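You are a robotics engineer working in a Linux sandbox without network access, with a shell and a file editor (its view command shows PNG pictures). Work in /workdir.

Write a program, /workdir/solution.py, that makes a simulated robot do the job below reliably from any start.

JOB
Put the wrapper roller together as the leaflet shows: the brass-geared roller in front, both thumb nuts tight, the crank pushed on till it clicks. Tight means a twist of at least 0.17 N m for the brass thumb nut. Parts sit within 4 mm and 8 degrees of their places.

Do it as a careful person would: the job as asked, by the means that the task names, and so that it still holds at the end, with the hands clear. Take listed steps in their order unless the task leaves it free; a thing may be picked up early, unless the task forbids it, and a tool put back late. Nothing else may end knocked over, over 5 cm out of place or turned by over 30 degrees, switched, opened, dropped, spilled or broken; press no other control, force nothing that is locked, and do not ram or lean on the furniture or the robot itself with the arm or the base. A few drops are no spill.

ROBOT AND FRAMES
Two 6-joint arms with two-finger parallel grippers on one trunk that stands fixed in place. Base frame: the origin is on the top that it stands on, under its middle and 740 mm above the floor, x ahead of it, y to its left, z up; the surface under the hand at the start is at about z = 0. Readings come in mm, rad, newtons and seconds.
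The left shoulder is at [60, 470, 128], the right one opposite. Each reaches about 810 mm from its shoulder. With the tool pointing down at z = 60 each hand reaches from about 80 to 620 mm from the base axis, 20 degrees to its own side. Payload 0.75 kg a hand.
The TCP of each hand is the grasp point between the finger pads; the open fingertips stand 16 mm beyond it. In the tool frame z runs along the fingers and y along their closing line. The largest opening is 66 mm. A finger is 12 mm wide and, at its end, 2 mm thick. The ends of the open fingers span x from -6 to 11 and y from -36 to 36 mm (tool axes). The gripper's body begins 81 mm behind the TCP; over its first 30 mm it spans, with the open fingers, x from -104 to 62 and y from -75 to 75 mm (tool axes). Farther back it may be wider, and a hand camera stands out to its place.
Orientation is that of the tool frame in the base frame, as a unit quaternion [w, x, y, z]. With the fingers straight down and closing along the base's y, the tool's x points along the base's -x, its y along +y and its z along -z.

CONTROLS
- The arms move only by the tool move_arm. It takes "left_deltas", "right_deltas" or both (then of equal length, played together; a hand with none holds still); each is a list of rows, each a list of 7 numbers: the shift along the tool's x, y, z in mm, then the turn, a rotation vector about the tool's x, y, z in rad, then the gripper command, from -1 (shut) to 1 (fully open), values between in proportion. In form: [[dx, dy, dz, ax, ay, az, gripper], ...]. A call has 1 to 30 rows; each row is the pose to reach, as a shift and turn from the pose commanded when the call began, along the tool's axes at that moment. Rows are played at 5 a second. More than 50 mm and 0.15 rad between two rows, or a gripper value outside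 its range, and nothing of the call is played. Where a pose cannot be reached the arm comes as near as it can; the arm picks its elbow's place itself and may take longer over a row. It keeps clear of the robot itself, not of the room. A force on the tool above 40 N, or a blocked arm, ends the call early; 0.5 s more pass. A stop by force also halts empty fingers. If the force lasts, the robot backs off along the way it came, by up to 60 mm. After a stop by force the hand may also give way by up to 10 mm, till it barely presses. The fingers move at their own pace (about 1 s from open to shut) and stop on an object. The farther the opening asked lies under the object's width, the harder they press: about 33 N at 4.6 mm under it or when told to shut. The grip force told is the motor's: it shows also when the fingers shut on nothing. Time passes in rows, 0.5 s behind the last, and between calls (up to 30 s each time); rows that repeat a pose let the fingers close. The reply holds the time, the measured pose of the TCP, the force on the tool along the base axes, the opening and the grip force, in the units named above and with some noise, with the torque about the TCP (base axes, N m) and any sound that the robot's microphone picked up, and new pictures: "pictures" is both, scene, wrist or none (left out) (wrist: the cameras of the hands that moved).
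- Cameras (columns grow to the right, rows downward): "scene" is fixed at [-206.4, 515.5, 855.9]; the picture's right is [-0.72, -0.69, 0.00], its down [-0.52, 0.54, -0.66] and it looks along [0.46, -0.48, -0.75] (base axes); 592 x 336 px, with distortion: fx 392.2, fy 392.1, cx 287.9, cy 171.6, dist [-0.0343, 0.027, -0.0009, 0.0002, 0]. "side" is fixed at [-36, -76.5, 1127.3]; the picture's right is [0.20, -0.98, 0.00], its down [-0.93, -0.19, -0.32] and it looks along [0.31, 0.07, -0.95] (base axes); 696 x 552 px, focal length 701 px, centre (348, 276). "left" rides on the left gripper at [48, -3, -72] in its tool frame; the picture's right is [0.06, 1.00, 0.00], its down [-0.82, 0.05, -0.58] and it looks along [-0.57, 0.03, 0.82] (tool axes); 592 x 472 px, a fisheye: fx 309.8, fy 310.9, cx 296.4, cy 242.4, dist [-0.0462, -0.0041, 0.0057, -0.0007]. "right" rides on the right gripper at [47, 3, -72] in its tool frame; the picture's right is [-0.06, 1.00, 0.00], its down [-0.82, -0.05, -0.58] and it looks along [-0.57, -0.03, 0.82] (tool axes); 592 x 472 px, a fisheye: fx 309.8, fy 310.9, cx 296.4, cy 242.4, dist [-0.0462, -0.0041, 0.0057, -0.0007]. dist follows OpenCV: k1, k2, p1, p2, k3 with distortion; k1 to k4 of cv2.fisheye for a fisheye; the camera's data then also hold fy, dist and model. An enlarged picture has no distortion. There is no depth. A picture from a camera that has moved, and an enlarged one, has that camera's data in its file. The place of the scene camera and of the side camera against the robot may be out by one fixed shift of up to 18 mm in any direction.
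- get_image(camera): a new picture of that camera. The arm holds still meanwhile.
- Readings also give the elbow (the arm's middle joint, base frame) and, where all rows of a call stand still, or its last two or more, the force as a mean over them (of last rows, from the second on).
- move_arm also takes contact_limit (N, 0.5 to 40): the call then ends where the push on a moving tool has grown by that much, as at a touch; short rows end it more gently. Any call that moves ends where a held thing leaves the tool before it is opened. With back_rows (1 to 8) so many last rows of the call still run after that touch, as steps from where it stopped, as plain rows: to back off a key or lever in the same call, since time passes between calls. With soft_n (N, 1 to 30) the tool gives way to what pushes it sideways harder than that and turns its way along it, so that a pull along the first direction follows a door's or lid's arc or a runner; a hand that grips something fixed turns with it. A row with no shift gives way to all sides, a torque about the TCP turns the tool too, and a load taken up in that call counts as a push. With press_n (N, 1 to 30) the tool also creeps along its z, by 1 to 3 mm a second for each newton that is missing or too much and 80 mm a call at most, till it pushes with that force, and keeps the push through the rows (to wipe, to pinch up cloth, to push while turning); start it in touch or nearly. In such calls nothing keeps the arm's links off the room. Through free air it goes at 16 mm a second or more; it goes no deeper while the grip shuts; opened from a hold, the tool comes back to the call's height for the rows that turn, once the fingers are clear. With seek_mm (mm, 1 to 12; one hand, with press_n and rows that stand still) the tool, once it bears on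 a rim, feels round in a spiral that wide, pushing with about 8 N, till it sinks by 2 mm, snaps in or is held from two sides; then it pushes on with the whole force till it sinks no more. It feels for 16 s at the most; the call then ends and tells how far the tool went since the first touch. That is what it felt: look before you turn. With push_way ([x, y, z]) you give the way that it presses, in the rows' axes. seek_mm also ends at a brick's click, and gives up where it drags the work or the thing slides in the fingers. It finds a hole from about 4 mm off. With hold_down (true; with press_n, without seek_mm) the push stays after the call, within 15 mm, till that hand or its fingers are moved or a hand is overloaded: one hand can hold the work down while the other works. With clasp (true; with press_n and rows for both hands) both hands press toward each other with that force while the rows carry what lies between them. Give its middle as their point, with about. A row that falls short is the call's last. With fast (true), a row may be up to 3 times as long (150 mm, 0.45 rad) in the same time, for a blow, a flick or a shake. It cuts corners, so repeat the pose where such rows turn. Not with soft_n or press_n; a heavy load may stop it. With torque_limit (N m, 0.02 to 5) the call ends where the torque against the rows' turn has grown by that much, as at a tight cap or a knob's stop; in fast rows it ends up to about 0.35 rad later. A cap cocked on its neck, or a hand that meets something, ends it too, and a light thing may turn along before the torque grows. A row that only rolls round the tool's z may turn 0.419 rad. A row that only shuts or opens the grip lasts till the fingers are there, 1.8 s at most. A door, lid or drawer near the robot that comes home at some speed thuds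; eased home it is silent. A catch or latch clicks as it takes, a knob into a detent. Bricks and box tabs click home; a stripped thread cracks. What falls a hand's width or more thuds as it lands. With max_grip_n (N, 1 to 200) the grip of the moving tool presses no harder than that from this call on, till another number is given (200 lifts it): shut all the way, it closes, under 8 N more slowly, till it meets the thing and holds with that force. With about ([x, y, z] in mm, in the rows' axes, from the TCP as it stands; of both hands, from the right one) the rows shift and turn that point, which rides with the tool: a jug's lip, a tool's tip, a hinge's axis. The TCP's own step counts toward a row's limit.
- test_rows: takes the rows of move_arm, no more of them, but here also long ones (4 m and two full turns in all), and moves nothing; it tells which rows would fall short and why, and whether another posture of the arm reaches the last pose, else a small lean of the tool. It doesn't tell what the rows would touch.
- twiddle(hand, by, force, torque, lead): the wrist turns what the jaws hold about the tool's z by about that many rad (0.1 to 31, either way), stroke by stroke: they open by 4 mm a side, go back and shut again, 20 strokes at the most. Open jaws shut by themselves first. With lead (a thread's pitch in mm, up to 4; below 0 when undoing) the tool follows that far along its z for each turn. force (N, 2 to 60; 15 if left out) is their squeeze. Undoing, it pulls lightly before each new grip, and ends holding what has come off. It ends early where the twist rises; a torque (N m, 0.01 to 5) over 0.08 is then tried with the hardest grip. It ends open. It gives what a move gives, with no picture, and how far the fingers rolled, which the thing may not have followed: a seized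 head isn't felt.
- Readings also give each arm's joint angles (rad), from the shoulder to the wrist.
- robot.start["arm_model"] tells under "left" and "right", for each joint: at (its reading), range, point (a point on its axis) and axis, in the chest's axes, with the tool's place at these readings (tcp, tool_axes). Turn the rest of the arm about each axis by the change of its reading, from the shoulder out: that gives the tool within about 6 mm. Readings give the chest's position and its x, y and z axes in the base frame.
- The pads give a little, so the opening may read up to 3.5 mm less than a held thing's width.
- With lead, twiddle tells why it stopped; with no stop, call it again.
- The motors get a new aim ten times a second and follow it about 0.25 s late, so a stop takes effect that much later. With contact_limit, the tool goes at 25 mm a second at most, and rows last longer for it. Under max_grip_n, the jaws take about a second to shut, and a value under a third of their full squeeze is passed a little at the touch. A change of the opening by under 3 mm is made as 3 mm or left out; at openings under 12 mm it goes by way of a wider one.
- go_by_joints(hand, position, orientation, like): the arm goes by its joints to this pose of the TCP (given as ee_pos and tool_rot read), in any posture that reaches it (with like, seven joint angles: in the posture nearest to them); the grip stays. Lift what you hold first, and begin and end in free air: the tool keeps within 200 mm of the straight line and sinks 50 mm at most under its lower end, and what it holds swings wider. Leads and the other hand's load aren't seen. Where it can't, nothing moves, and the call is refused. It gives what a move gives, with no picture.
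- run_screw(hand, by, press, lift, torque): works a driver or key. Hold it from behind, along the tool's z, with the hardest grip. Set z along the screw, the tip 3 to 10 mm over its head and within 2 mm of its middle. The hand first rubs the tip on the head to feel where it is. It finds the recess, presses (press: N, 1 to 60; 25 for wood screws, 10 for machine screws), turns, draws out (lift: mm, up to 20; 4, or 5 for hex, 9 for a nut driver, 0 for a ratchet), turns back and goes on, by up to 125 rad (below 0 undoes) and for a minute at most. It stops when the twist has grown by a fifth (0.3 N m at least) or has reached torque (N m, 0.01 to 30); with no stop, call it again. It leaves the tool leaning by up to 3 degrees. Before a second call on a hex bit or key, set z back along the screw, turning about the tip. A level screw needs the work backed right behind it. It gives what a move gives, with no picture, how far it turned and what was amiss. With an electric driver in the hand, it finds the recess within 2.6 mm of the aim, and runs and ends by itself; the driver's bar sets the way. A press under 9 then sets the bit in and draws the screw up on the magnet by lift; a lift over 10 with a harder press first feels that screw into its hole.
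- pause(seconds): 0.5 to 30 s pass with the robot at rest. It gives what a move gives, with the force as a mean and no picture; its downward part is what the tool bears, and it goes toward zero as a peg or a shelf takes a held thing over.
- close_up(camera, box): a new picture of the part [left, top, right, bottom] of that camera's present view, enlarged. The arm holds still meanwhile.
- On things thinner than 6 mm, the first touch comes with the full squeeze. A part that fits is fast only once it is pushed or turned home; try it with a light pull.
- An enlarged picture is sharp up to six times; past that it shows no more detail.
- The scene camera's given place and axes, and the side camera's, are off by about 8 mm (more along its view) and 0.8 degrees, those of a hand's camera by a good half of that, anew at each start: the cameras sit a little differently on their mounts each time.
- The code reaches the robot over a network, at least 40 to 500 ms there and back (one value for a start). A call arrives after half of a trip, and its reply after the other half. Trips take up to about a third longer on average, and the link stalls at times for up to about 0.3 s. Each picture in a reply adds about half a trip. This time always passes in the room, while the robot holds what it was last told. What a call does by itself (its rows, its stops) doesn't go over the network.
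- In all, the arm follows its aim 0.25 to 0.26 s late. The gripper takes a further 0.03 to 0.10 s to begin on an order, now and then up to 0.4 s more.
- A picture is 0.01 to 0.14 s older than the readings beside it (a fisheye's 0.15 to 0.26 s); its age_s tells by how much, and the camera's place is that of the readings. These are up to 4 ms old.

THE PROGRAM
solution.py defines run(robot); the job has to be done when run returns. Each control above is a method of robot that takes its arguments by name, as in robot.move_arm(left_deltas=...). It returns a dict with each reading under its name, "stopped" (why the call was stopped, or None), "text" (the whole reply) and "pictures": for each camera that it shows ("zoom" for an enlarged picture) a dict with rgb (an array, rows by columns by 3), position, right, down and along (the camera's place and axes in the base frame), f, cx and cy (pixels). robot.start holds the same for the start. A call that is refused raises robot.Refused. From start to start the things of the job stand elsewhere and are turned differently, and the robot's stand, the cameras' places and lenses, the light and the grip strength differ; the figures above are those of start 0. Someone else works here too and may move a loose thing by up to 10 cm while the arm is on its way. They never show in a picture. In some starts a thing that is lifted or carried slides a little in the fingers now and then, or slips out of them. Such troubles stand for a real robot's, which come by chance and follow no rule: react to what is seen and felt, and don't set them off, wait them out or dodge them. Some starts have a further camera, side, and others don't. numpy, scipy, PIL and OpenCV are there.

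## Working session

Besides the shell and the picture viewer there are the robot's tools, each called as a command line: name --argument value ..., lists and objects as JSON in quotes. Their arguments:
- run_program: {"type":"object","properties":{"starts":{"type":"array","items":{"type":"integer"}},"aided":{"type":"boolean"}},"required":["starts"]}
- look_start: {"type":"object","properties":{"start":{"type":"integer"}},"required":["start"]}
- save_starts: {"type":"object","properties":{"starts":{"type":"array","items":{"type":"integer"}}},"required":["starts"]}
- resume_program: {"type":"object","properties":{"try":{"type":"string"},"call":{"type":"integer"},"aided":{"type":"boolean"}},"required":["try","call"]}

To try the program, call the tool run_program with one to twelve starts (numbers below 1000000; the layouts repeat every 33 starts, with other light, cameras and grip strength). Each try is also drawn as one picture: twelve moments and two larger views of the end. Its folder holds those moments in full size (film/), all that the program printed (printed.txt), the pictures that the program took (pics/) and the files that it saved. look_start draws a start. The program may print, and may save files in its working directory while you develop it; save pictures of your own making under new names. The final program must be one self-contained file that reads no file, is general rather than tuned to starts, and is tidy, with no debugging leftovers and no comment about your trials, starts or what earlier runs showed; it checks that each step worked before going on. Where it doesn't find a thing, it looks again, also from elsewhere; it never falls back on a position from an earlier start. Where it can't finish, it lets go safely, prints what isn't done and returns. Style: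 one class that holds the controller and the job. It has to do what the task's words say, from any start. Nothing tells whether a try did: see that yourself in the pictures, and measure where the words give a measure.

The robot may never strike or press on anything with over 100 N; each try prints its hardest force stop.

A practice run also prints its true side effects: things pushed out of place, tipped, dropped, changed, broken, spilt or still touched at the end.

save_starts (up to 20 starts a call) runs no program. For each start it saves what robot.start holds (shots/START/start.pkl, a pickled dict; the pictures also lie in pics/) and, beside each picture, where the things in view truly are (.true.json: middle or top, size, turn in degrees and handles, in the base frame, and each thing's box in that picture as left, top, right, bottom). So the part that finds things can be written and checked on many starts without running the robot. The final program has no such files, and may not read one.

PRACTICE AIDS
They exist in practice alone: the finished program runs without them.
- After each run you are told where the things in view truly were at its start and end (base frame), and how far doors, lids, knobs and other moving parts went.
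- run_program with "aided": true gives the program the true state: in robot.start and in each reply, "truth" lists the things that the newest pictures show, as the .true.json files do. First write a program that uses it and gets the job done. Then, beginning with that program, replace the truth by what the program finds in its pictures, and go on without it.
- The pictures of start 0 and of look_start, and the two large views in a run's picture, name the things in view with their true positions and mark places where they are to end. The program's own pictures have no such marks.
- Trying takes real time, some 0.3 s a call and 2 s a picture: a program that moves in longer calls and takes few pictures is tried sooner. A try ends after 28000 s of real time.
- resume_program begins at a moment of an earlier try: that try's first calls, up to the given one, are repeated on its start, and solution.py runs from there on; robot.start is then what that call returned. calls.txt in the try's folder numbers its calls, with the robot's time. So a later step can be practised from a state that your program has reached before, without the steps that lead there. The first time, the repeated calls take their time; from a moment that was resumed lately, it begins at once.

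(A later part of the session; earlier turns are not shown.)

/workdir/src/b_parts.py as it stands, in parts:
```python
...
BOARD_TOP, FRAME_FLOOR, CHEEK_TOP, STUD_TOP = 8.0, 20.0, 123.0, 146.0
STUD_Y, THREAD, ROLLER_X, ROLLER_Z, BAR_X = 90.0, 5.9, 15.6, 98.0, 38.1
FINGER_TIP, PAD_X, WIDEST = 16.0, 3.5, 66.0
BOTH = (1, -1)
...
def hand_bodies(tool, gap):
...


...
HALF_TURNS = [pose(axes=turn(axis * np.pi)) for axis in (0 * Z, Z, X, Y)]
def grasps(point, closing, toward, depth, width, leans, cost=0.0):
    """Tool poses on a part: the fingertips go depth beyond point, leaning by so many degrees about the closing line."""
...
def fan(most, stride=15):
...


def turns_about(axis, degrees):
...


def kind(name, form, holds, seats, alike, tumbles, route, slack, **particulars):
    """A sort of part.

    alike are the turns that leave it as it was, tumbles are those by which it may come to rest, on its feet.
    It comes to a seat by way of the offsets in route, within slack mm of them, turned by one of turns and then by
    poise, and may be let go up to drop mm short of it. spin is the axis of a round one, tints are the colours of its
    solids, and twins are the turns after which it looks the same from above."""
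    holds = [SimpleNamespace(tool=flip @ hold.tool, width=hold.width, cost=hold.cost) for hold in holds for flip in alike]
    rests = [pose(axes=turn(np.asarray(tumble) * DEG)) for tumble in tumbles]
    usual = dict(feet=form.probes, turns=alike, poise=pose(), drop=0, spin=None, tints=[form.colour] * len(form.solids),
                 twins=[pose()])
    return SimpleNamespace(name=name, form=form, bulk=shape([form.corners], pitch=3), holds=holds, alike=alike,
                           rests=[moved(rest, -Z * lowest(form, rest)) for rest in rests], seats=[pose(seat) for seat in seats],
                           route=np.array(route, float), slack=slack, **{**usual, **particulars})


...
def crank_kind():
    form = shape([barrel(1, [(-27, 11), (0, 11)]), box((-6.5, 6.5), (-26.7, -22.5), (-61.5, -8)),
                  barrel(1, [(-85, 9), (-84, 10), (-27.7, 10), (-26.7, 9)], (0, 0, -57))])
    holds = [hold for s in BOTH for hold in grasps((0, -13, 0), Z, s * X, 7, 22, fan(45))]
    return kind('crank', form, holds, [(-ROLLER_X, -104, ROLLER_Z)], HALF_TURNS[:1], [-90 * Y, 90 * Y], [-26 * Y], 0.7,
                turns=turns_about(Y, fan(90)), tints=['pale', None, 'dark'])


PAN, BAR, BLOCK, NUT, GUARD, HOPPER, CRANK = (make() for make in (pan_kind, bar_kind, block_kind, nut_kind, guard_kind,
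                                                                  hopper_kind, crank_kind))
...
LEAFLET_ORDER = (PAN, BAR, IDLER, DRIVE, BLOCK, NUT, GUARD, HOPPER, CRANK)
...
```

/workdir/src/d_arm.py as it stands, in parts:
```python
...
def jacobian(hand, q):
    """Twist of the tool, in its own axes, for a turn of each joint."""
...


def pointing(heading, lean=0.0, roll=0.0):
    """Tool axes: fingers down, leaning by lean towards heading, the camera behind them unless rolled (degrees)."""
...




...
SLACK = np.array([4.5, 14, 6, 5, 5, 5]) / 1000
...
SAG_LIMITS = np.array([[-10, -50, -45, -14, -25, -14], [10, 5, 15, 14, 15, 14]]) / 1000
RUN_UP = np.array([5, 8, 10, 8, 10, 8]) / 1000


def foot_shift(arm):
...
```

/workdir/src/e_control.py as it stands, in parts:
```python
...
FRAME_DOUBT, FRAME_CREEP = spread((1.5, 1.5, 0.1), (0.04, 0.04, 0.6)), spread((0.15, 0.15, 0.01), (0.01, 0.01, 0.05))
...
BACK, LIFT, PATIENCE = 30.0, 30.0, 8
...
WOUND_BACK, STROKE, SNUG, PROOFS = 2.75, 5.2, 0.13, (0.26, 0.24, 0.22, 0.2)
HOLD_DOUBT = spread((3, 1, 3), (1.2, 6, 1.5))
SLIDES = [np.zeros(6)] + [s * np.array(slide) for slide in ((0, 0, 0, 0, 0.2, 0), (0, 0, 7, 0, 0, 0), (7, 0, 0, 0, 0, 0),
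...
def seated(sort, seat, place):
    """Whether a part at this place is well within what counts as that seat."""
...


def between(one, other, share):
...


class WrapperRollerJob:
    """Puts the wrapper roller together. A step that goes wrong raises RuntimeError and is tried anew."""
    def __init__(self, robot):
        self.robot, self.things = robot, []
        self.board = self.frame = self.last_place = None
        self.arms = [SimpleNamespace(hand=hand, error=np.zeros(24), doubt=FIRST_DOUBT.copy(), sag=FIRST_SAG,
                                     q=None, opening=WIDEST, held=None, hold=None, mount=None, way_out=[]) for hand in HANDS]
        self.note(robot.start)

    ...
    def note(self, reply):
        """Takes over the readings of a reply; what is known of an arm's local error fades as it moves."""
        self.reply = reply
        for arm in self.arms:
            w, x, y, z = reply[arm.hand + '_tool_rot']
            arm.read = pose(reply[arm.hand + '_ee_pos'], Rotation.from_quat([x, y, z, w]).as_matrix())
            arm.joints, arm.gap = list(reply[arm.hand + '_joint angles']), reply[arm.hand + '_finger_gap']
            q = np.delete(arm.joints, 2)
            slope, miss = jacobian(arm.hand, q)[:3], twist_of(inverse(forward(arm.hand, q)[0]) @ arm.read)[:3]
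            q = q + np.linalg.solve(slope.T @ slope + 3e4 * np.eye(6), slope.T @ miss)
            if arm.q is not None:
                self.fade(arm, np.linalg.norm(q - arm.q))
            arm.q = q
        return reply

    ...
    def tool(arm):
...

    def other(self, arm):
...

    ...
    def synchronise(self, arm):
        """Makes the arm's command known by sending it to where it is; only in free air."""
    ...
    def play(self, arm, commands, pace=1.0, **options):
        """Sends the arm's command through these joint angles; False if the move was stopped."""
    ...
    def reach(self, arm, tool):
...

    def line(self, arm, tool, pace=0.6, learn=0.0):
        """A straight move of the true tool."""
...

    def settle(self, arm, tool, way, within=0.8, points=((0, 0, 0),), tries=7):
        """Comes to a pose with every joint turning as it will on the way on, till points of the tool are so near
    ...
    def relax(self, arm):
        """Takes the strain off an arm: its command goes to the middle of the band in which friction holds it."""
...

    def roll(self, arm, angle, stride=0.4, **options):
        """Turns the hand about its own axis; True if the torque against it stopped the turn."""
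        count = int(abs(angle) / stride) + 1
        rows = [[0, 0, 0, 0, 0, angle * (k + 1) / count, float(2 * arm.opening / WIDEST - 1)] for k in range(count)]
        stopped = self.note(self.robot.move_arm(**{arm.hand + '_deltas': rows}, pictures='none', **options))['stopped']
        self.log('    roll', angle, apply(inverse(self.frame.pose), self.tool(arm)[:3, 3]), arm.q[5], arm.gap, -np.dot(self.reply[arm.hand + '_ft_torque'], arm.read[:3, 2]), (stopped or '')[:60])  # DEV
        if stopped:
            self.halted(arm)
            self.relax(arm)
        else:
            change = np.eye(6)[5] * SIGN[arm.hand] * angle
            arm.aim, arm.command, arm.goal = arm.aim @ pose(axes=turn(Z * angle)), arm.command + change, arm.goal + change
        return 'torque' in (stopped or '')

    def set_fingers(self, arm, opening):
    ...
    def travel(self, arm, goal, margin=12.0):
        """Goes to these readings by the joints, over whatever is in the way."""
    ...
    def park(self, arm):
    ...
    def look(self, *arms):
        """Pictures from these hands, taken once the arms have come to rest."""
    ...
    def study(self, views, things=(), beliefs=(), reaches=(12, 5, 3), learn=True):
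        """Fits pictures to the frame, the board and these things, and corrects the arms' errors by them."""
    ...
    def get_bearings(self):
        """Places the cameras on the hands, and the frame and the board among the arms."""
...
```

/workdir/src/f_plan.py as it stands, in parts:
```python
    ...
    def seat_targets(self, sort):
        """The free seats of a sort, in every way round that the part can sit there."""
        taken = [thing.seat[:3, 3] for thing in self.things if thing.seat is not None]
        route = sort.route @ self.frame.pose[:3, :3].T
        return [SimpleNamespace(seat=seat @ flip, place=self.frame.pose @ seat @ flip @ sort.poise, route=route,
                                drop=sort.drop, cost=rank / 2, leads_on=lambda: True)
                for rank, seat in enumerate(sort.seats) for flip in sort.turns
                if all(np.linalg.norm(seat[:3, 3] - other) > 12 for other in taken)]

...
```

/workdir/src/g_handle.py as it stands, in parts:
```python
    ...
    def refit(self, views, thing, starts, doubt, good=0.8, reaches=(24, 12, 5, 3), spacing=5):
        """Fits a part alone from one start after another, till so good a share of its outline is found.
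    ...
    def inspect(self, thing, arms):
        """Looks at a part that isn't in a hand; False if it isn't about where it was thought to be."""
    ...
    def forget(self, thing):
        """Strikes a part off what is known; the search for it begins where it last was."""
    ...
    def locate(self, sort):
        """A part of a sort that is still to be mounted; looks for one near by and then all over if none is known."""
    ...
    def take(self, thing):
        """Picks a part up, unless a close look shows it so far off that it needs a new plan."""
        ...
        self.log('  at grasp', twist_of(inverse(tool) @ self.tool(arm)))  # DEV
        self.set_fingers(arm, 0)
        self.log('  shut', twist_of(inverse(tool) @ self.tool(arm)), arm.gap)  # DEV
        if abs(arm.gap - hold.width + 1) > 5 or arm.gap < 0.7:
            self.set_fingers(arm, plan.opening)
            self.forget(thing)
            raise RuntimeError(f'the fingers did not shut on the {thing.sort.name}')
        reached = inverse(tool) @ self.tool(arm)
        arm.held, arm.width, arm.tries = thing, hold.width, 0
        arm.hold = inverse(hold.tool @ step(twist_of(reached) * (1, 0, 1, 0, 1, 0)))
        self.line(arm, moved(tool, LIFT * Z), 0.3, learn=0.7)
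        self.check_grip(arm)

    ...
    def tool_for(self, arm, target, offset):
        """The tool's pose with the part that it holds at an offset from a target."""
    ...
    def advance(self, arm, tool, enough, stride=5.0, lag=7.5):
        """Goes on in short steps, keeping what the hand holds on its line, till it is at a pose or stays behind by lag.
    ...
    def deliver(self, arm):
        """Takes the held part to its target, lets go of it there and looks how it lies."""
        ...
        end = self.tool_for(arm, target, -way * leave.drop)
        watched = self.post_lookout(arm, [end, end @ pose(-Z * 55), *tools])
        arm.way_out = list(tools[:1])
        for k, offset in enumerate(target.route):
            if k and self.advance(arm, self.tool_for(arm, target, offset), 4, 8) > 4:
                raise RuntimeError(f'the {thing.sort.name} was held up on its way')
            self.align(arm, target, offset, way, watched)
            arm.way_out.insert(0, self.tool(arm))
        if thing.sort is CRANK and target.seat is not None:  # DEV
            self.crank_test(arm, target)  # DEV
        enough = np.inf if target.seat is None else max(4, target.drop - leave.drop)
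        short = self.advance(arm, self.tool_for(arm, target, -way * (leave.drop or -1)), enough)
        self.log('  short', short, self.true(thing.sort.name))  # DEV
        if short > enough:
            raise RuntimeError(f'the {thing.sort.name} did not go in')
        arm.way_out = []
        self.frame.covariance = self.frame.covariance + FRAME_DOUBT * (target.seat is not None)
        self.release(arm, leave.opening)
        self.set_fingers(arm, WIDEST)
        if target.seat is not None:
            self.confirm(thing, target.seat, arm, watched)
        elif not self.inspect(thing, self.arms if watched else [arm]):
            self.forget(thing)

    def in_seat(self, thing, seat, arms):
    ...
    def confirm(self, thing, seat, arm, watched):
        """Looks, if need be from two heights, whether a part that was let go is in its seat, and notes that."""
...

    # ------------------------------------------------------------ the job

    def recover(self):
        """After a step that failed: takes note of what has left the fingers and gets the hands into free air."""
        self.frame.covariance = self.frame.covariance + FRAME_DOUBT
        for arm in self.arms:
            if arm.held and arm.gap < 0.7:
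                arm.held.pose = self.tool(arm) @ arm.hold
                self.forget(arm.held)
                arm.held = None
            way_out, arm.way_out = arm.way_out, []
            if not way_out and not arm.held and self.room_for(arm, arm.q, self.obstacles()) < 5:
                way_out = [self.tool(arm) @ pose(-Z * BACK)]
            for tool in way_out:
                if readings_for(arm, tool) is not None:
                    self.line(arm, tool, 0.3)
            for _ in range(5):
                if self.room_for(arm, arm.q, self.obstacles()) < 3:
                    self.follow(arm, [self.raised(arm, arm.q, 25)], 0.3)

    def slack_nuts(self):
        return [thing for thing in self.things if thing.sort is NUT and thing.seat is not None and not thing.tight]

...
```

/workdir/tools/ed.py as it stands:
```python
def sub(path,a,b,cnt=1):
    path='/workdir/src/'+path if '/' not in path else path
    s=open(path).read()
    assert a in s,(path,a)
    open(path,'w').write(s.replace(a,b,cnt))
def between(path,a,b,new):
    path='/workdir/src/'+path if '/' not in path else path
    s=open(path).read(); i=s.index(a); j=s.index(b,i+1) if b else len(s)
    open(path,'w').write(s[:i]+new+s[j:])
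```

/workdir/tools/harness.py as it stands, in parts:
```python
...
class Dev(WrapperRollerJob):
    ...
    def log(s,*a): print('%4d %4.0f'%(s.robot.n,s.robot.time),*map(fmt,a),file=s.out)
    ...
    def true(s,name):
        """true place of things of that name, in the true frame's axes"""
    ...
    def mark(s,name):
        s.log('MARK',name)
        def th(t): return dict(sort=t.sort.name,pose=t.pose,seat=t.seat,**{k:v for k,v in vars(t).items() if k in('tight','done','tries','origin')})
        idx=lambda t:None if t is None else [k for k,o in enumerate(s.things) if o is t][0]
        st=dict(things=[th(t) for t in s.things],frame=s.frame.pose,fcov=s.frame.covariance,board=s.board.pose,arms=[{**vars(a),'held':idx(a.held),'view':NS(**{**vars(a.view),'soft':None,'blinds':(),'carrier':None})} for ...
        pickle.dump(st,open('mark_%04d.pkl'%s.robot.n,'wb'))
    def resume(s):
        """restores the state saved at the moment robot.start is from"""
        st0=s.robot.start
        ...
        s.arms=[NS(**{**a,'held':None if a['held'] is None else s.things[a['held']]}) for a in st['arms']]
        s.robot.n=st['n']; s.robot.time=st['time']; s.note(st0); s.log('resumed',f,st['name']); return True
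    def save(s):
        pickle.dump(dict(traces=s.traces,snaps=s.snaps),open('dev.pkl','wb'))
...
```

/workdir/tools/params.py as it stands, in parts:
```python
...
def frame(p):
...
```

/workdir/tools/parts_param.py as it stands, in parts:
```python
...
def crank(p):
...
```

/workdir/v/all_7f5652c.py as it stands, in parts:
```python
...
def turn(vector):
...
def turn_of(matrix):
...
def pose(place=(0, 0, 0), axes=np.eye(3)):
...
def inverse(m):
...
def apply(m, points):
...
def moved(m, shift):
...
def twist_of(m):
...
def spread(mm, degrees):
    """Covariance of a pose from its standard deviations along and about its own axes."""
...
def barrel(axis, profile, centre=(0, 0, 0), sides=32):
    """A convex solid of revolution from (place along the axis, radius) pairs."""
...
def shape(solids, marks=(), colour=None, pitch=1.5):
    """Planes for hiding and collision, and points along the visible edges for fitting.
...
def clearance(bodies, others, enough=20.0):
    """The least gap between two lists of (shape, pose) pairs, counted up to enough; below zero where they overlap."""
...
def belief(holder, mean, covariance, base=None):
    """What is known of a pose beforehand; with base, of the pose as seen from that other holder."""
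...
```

```bash
cd /workdir
python3 - <<'E'
import sys; sys.path.insert(0,'tools')
from ed import *
b='src/b_parts.py'
between(b,"    holds = [hold for s in BOTH for hold in grasps((0, -13, 0), Z","PAN, BAR, BLOCK",'''    lever = [(shape(form.solids[1:2], pitch=0.7), pose())]
    holds = [hold for s in BOTH for y in (-6, -7.5) for hold in grasps((0, y, 0), Z, s * X, 6.5, 22, (15 * s, 20 * s, 25 * s))
             if clearance(hand_bodies(hold.tool, 30), lever) > 1]
    return kind('crank', form, holds, [(-ROLLER_X, -104, ROLLER_Z)], HALF_TURNS[:1], [-90 * Y, 90 * Y], [-26 * Y], 0.7,
                turns=turns_about(Y, fan(90)), swing=2, spin=Y, tints=['pale', None, 'dark'])


''')
sub(b,"""poise, and may be let go up to drop mm short of it. spin is the axis of a round one, tints are the colours of its
    solids, and twins are the turns after which it looks the same from above.\"\"\"""","""poise, and may be let go up to drop mm short of it; swing is the cost of a radian of that turn. spin is the axis of
    a round one, tints are the colours of its solids, twins the turns after which it looks the same from above.\"\"\"""")
sub(b,"""drop=0, spin=None, tints=[form.colour] * len(form.solids),
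                 twins=[pose()])""","""drop=0, swing=0, spin=None,
                 tints=[form.colour] * len(form.solids), twins=[pose()])""")
sub('src/f_plan.py',"drop=sort.drop, cost=rank / 2, leads_on=lambda: True)","drop=sort.drop, cost=rank / 2 + sort.swing * np.linalg.norm(turn_of(flip[:3, :3])),\n                                leads_on=lambda: True)")
sub('src/d_arm.py',"RUN_UP = np.array([5, 8, 10, 8, 10, 8]) / 1000\n","RUN_UP = np.array([5, 8, 10, 8, 10, 8]) / 1000\nSTIFFNESS = np.array([92, 260, 215, 73, 128, 9]) * 1000  # N mm for a radian\n")
e='src/e_control.py'
sub(e,"        self.robot, self.things = robot, []\n","        self.robot, self.things, self.clicked = robot, [], False\n")
sub(e,"        self.reply = reply\n","        self.reply = reply\n        self.clicked |= any(sound in str(reply.get('heard')) for sound in ('snap', 'click'))\n")
sub(e,"    def roll(self, arm,",'''    def push(self, arm, tool, way, most):
        """Pushes along a line through a pose, harder and harder up to most newtons, till there is a click or the hand
        strays. Tells how far short of the pose it ends."""
        for force in range(6, most + 1, 3):
            miss = self.tool(arm)[:3, 3] - tool[:3, 3]
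            if self.clicked or miss @ way > 7 or np.linalg.norm(np.cross(miss, way)) > 4.5:
                break
            q = self.reach(arm, moved(tool, way * (miss @ way)))
            torques = jacobian(arm.hand, q)[:3].T @ (force * way @ tool[:3, :3])
            if not self.play(arm, [q + arm.sag + arm.ways * SLACK + torques / STIFFNESS], 0.3):
                break
            self.log('    push', force, self.tool(arm)[:3, 3] - tool[:3, 3], self.reply[arm.hand + '_ft_force'], self.clicked)  # DEV
        short = (tool[:3, 3] - self.tool(arm)[:3, 3]) @ way
        self.relax(arm)
        return short

    def roll(self, arm,''')
sub(e,"HOLD_DOUBT =","HANGING = [pose((0, -out, 1), turn(X * droop * DEG)) for out, droop in ((8, 8), (2, 2), (13, 16))]\nHOLD_DOUBT =")
g='src/g_handle.py'
sub(g,"""        if thing.sort is CRANK and target.seat is not None:  # DEV
            self.crank_test(arm, target)  # DEV
""","")
sub(g,"""        short = self.advance(arm, self.tool_for(arm, target, -way * (leave.drop or -1)), enough)
""","""        short = self.advance(arm, self.tool_for(arm, target, -way * (leave.drop or -1)), enough)
        if thing.sort is CRANK and target.seat is not None and short < 10:
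            short = self.push(arm, self.tool_for(arm, target, 0 * way), way, 12)
""")
sub(g,"""        if target.seat is not None:
            self.confirm(thing, target.seat, arm, watched)
        elif not self.inspect(thing, self.arms if watched else [arm]):
            self.forget(thing)
""","""        if target.seat is None:
            if not self.inspect(thing, self.arms if watched else [arm]):
                self.forget(thing)
        elif thing.sort is CRANK:
            thing.seat = target.seat
        else:
            self.confirm(thing, target.seat, arm, watched)
""")
sub(g,"        arm.held, arm.width, arm.tries = thing, hold.width, 0\n","        arm.held, arm.width, arm.tries, self.clicked = thing, hold.width, 0, False\n")
between(g,"    # ------------------------------------------------------------ the job","    def recover(",'''    # ------------------------------------------------------------ the crank

    def pusher(self, hub, gap):
        """The tool's pose with the fingertips square on to the end of the crank's hub, so far from it."""
        axes = self.frame.pose[:3, :3]
        tips = pose(apply(hub, -HUB_LENGTH * Y) - gap * axes[:, 1], axes @ pointing(90, 90, 90))
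        return tips @ pose((-PAD_X, 0, -FINGER_TIP))

    def watch_crank(self, crank, arm):
        """Looks how the crank hangs on the shaft; it swings down and creeps out a little as long as it is loose."""
        views, seat = self.look(arm), self.frame.pose @ CRANK.seats[0]
        self.study(views, learn=False)
        starts = [seat @ hanging for hanging in HANGING]
        starts += [between(seat, self.frame.pose @ crank.seat, share) for share in (0.25, 0.5, 0.75, 1)]
        self.refit(views, crank, starts, spread((1.5, 4, 1.5), (5, 12, 4)))
        x, y, z = apply(inverse(seat) @ crank.pose, -10 * Y)
        self.log('  crank', crank.support, inverse(seat) @ crank.pose, self.clicked, self.true('crank'))  # DEV
        if crank.support < 0.5 or np.hypot(x, z) > 6 or y < -29:
            self.forget(crank)
            raise RuntimeError('the crank is not on the shaft')
        crank.seat = inverse(self.frame.pose) @ crank.pose
        self.study(views, [crank], [belief(crank, crank.pose, spread(1, 1))], (3,))

    def press_home(self, crank):
        """Pushes the crank along the shaft with the fingertips till it clicks, and looks whether it stays there."""
        arm, way = self.arms[1], self.frame.pose[:3, 1]
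        self.park(self.other(arm))
        arm.opening = 44
        crank.pose = self.frame.pose @ CRANK.seats[0] @ HANGING[0]
        self.travel(arm, self.reach(arm, self.pusher(crank.pose, 25)), 8)
        self.watch_crank(crank, arm)
        if not self.clicked:
            arm.way_out = [self.tool(arm)]
            self.set_fingers(arm, 9)
            self.settle(arm, self.pusher(crank.pose, 8), way, 0.7)
            self.advance(arm, self.pusher(self.frame.pose @ CRANK.seats[0], 3), np.inf, 4, 3)
            self.push(arm, self.pusher(self.frame.pose @ CRANK.seats[0], 0), way, 36)
            self.frame.covariance = self.frame.covariance + FRAME_DOUBT
            self.line(arm, arm.way_out.pop(), 0.3)
            self.set_fingers(arm, 44)
            self.watch_crank(crank, arm)
        crank.tight = self.clicked and seated(CRANK, CRANK.seats[0] @ pose(axes=turn(turn_of(crank.seat[:3, :3]) * Y)), crank.seat)
        if not crank.tight:
            self.clicked = False
            raise RuntimeError('the crank did not click home')

    # ------------------------------------------------------------ the job

''')
s=open(g).read()
s=s[:s.index("    def slack_nuts(self):")]+'''    def unfastened(self):
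        """The nuts and the crank that are on their studs or shaft but not yet fast there."""
        return [thing for thing in self.things if thing.sort in (NUT, CRANK) and thing.seat is not None and not thing.tight]

    def done(self, sort):
        seats_taken = sum(thing.sort is sort and thing.seat is not None for thing in self.things)
        return seats_taken == len(sort.seats) and not any(thing.sort is sort for thing in self.unfastened())

    def next_step(self, sort):
        arm = next((arm for arm in self.arms if arm.held), None)
        self.mark('step ' + sort.name)  # DEV
        if arm:
            self.deliver(arm)
        elif self.unfastened():
            (self.tighten if sort is NUT else self.press_home)(self.unfastened()[0])
        else:
            self.take(self.locate(sort))

    def mount(self, sort):
        """Gets all parts of a sort into their seats, going on from however things stand after a mishap."""
        troubles, shaken = [], False
        for _ in range(4 * PATIENCE):
            if self.done(sort) or len(troubles) > PATIENCE:
                break
            try:
                if shaken:
                    shaken = False
                    self.recover()
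                self.next_step(sort)
            except RuntimeError as error:
                self.log('TROUBLE', error)  # DEV
                troubles, shaken = troubles + [error], True
        if not self.done(sort):
            raise RuntimeError(troubles[-1] if troubles else f'the {sort.name} did not get to its seat')

    def withdraw(self):
        """Puts down what a hand still holds and takes both hands away from the work."""
        for arm in self.arms * 2:
            try:
                self.recover()
                if arm.held:
                    arm.tries = PATIENCE
                    self.deliver(arm)
                self.park(arm)
            except RuntimeError as error:
                print('While withdrawing:', error)

    def run(self):
        try:
            for arm in self.arms:
                self.synchronise(arm)
            self.get_bearings()
            for sort in LEAFLET_ORDER:
                self.mount(sort)
        except RuntimeError as error:
            print('Stopped:', error)
        self.withdraw()
        undone = [sort.name for sort in LEAFLET_ORDER if not self.done(sort)]
        print('Not done: ' + ', '.join(undone) if undone else 'The wrapper roller is put together.')


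def run(robot):
    WrapperRollerJob(robot).run()
'''
open(g,'w').write(s)
sub('src/b_parts.py',"STUD_Y, THREAD, ROLLER_X, ROLLER_Z, BAR_X = 90.0, 5.9, 15.6, 98.0, 38.1","STUD_Y, THREAD, ROLLER_X, ROLLER_Z, BAR_X, HUB_LENGTH = 90.0, 5.9, 15.6, 98.0, 38.1, 27.0")
sub('src/b_parts.py',"barrel(1, [(-27, 11), (0, 11)])","barrel(1, [(-HUB_LENGTH, 11), (0, 11)])")
E
cat tools/main_dev.py; grep -n "in (NUT" src/*.py; python3 -c "
import sys; sys.path.insert(0,'tools')
from lib import *
print(len(CRANK.holds)); [print(twist_of(h.tool)[:3],h.tool[:3,2],h.tool[1,0]>0) for h in CRANK.holds]"; python3 tools/plantest.py 0 3 7 9 2>&1 | cut -c1-330
```

```text
import sys; sys.path.insert(0,'/workdir/tools')
from harness import *
def run(robot):
    j=Dev(robot)
    try:
        if not j.resume():
            for arm in j.arms: j.synchronise(arm)
            for arm in j.arms: j.park(arm)
            j.get_bearings(); j.mark('bearings')
        for sort in (PAN,BAR,IDLER,DRIVE,BLOCK):
            j.mount(sort)
    except Exception: j.log(traceback.format_exc()[-900:])
    finally: j.save()
src/g_handle.py:385:        return [thing for thing in self.things if thing.sort in (NUT, CRANK) and thing.seat is not None and not thing.tight]
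14
[ -9.34 -13.52   0.  ] [0.97 0.26 0.  ] True
[-11.15  -6.76   0.  ] [0.97 0.26 0.  ] False
[-11.44  -8.18   0.  ] [0.94 0.34 0.  ] False
[-11.59  -9.59   0.  ] [0.91 0.42 0.  ] False
[ -9.34 -15.02   0.  ] [0.97 0.26 0.  ] True
[-11.15  -8.26   0.  ] [0.97 0.26 0.  ] False
[-11.44  -9.68   0.  ] [0.94 0.34 0.  ] False
[11.15 -6.76  0.  ] [-0.97  0.26  0.  ] False
[  9.34 -13.52   0.  ] [-0.97  0.26  0.  ] True
[11.44 -8.18  0.  ] [-0.94  0.34  0.  ] False
[11.59 -9.59  0.  ] [-0.91  0.42  0.  ] False
[11.15 -8.26  0.  ] [-0.97  0.26  0.  ] False
[  9.34 -15.02   0.  ] [-0.97  0.26  0.  ] True
[11.44 -9.68  0.  ] [-0.94  0.34  0.  ] False
0 [415   0] pan:l1.4/0d3 | bar:r0.8/30 | bar:r8.0/0 r2.9/90 | idle:l1.8/30d21 | driv:l3.3/33d27 | bloc:l0.0/0 | bloc:r0.5/0 | nut:r0.8/0 | nut:r0.4/0 l0.3/0 | guar:r3.2/0 l3.2/3d12 | hopp:r0.0/40 | cran:r2.6/50 29s
3 [415   0] pan:l1.4/0d3 | bar:r0.8/30 | bar:r0.9/15 | idle:l1.8/30d21 | driv:l3.3/33d27 | bloc:l0.0/0 | bloc:r0.5/0 | nut:r0.8/0 | nut:r0.4/0 l0.3/0 | guar:r3.2/0 l3.2/3d12 | hopp:r0.0/40 | cran:r2.6/50 10s
7 [415   0] pan:l1.4/0d3 | bar:r2.8/0 | bar:r0.8/30 | idle:l1.8/30d21 | driv:l3.3/33d27 | bloc:l0.0/0 | bloc:r0.5/0 | nut:l0.5/0 | nut:r0.8/0 | guar:r3.2/0 l3.2/3d12 | hopp:r0.0/40 | cran:r2.6/50 7s
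9 [415   0] pan:l1.4/0d3 | bar:r1.1/30 | bar:r0.9/15 | idle:l1.8/30d21 | driv:l3.3/33d27 | bloc:l5.6/90d12 | bloc:r10.0/90d12 | nut:r0.8/0 | nut:r0.4/0 l0.3/0 | guar:r3.2/0 l3.2/3d12 | hopp:r0.0/40 | cran:r2.6/50 11s
```

```bash
cd /workdir && python3 - <<'E'
import sys; sys.path.insert(0,'tools')
from ed import *
g='src/g_handle.py'
sub(g,"starts = [seat @ hanging for hanging in HANGING]","starts = [seat @ hanging for hanging in HANGING[::-1 if self.clicked else 1]]")
sub('src/e_control.py',"((8, 8), (2, 2), (13, 16))","((8, 8), (13, 16), (0, 0))")
sub(g,"        crank.tight = self.clicked and seated(CRANK, CRANK.seats[0] @ pose(axes=turn(turn_of(crank.seat[:3, :3]) * Y)), crank.seat)\n","        crank.tight = self.clicked and crank.seat[1, 3] > CRANK.seats[0][1, 3] - 5.5\n")
sub(g,"""                self.synchronise(arm)
            self.get_bearings()""","""                self.synchronise(arm)
            for arm in self.arms:
                self.park(arm)
            self.get_bearings()""")
h='tools/harness.py'
sub(h,"n=s.robot.n,time=s.robot.time,name=name)","n=s.robot.n,time=s.robot.time,name=name,clicked=s.clicked)")
sub(h,"s.robot.n=st['n'];","s.clicked=st.get('clicked',False); s.robot.n=st['n'];")
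sub(h,"    def save(s):","""    def go(s):
        try:
            if not s.resume(): s.run()
            else:
                try:
                    for sort in LEAFLET_ORDER: s.mount(sort)
                except RuntimeError as e: print('Stopped:',e)
                s.withdraw(); print([sort.name for sort in LEAFLET_ORDER if not s.done(sort)])
        except Exception: s.log(traceback.format_exc()[-1500:]); print(traceback.format_exc()[-300:])
        finally: s.save()
    def save(s):""")
open('tools/main_dev.py','w').write("""import sys; sys.path.insert(0,'/workdir/tools')
from harness import *
def run(robot): Dev(robot).go()
""")
open('tools/build.py','w').write('''"""writes the final solution.py from src/"""
import glob,re,sys
src=''.join(open(f).read() for f in sorted(glob.glob('/workdir/src/*.py')))
src=''.join(l for l in src.splitlines(True) if not l.rstrip().endswith('# DEV'))
src=re.sub(r'\\n{4,}','\\n\\n\\n',src)
open(sys.argv[1] if len(sys.argv)>1 else '/workdir/solution.py','w').write(src)
''')
E
sed -n '/the crank$/,/def unfastened/p' src/g_handle.py | tail -32; cp tools/main_dev.py solution.py; python3 tools/build.py /tmp/final.py && python3 -m pyflakes /tmp/final.py; python3 -c "import ast;ast.parse(open('/tmp/final.py').read())"; cat tools/lg
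```

```text
            self.advance(arm, self.pusher(self.frame.pose @ CRANK.seats[0], 3), np.inf, 4, 3)
            self.push(arm, self.pusher(self.frame.pose @ CRANK.seats[0], 0), way, 36)
            self.frame.covariance = self.frame.covariance + FRAME_DOUBT
            self.line(arm, arm.way_out.pop(), 0.3)
            self.set_fingers(arm, 44)
            self.watch_crank(crank, arm)
        crank.tight = self.clicked and crank.seat[1, 3] > CRANK.seats[0][1, 3] - 5.5
        if not crank.tight:
            self.clicked = False
            raise RuntimeError('the crank did not click home')

    # ------------------------------------------------------------ the job

    def recover(self):
        """After a step that failed: takes note of what has left the fingers and gets the hands into free air."""
        self.frame.covariance = self.frame.covariance + FRAME_DOUBT
        for arm in self.arms:
            if arm.held and arm.gap < 0.7:
                arm.held.pose = self.tool(arm) @ arm.hold
                self.forget(arm.held)
                arm.held = None
            way_out, arm.way_out = arm.way_out, []
            if not way_out and not arm.held and self.room_for(arm, arm.q, self.obstacles()) < 5:
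                way_out = [self.tool(arm) @ pose(-Z * BACK)]
            for tool in way_out:
                if readings_for(arm, tool) is not None:
                    self.line(arm, tool, 0.3)
            for _ in range(5):
                if self.room_for(arm, arm.q, self.obstacles()) < 3:
                    self.follow(arm, [self.raised(arm, arm.q, 25)], 0.3)

    def unfastened(self):
#!/bin/bash
# lg RUN [from_call] [to_call] : compact log
awk -v a=${2:-30} -v b=${3:-99999} '($1+0>=a && $1+0<=b) || $1+0==0' /workdir/runs/$1*/log.txt | grep -v -e candidate -e MARK | cut -c1-${W:-190}
python3.13: No module named pyflakes
```

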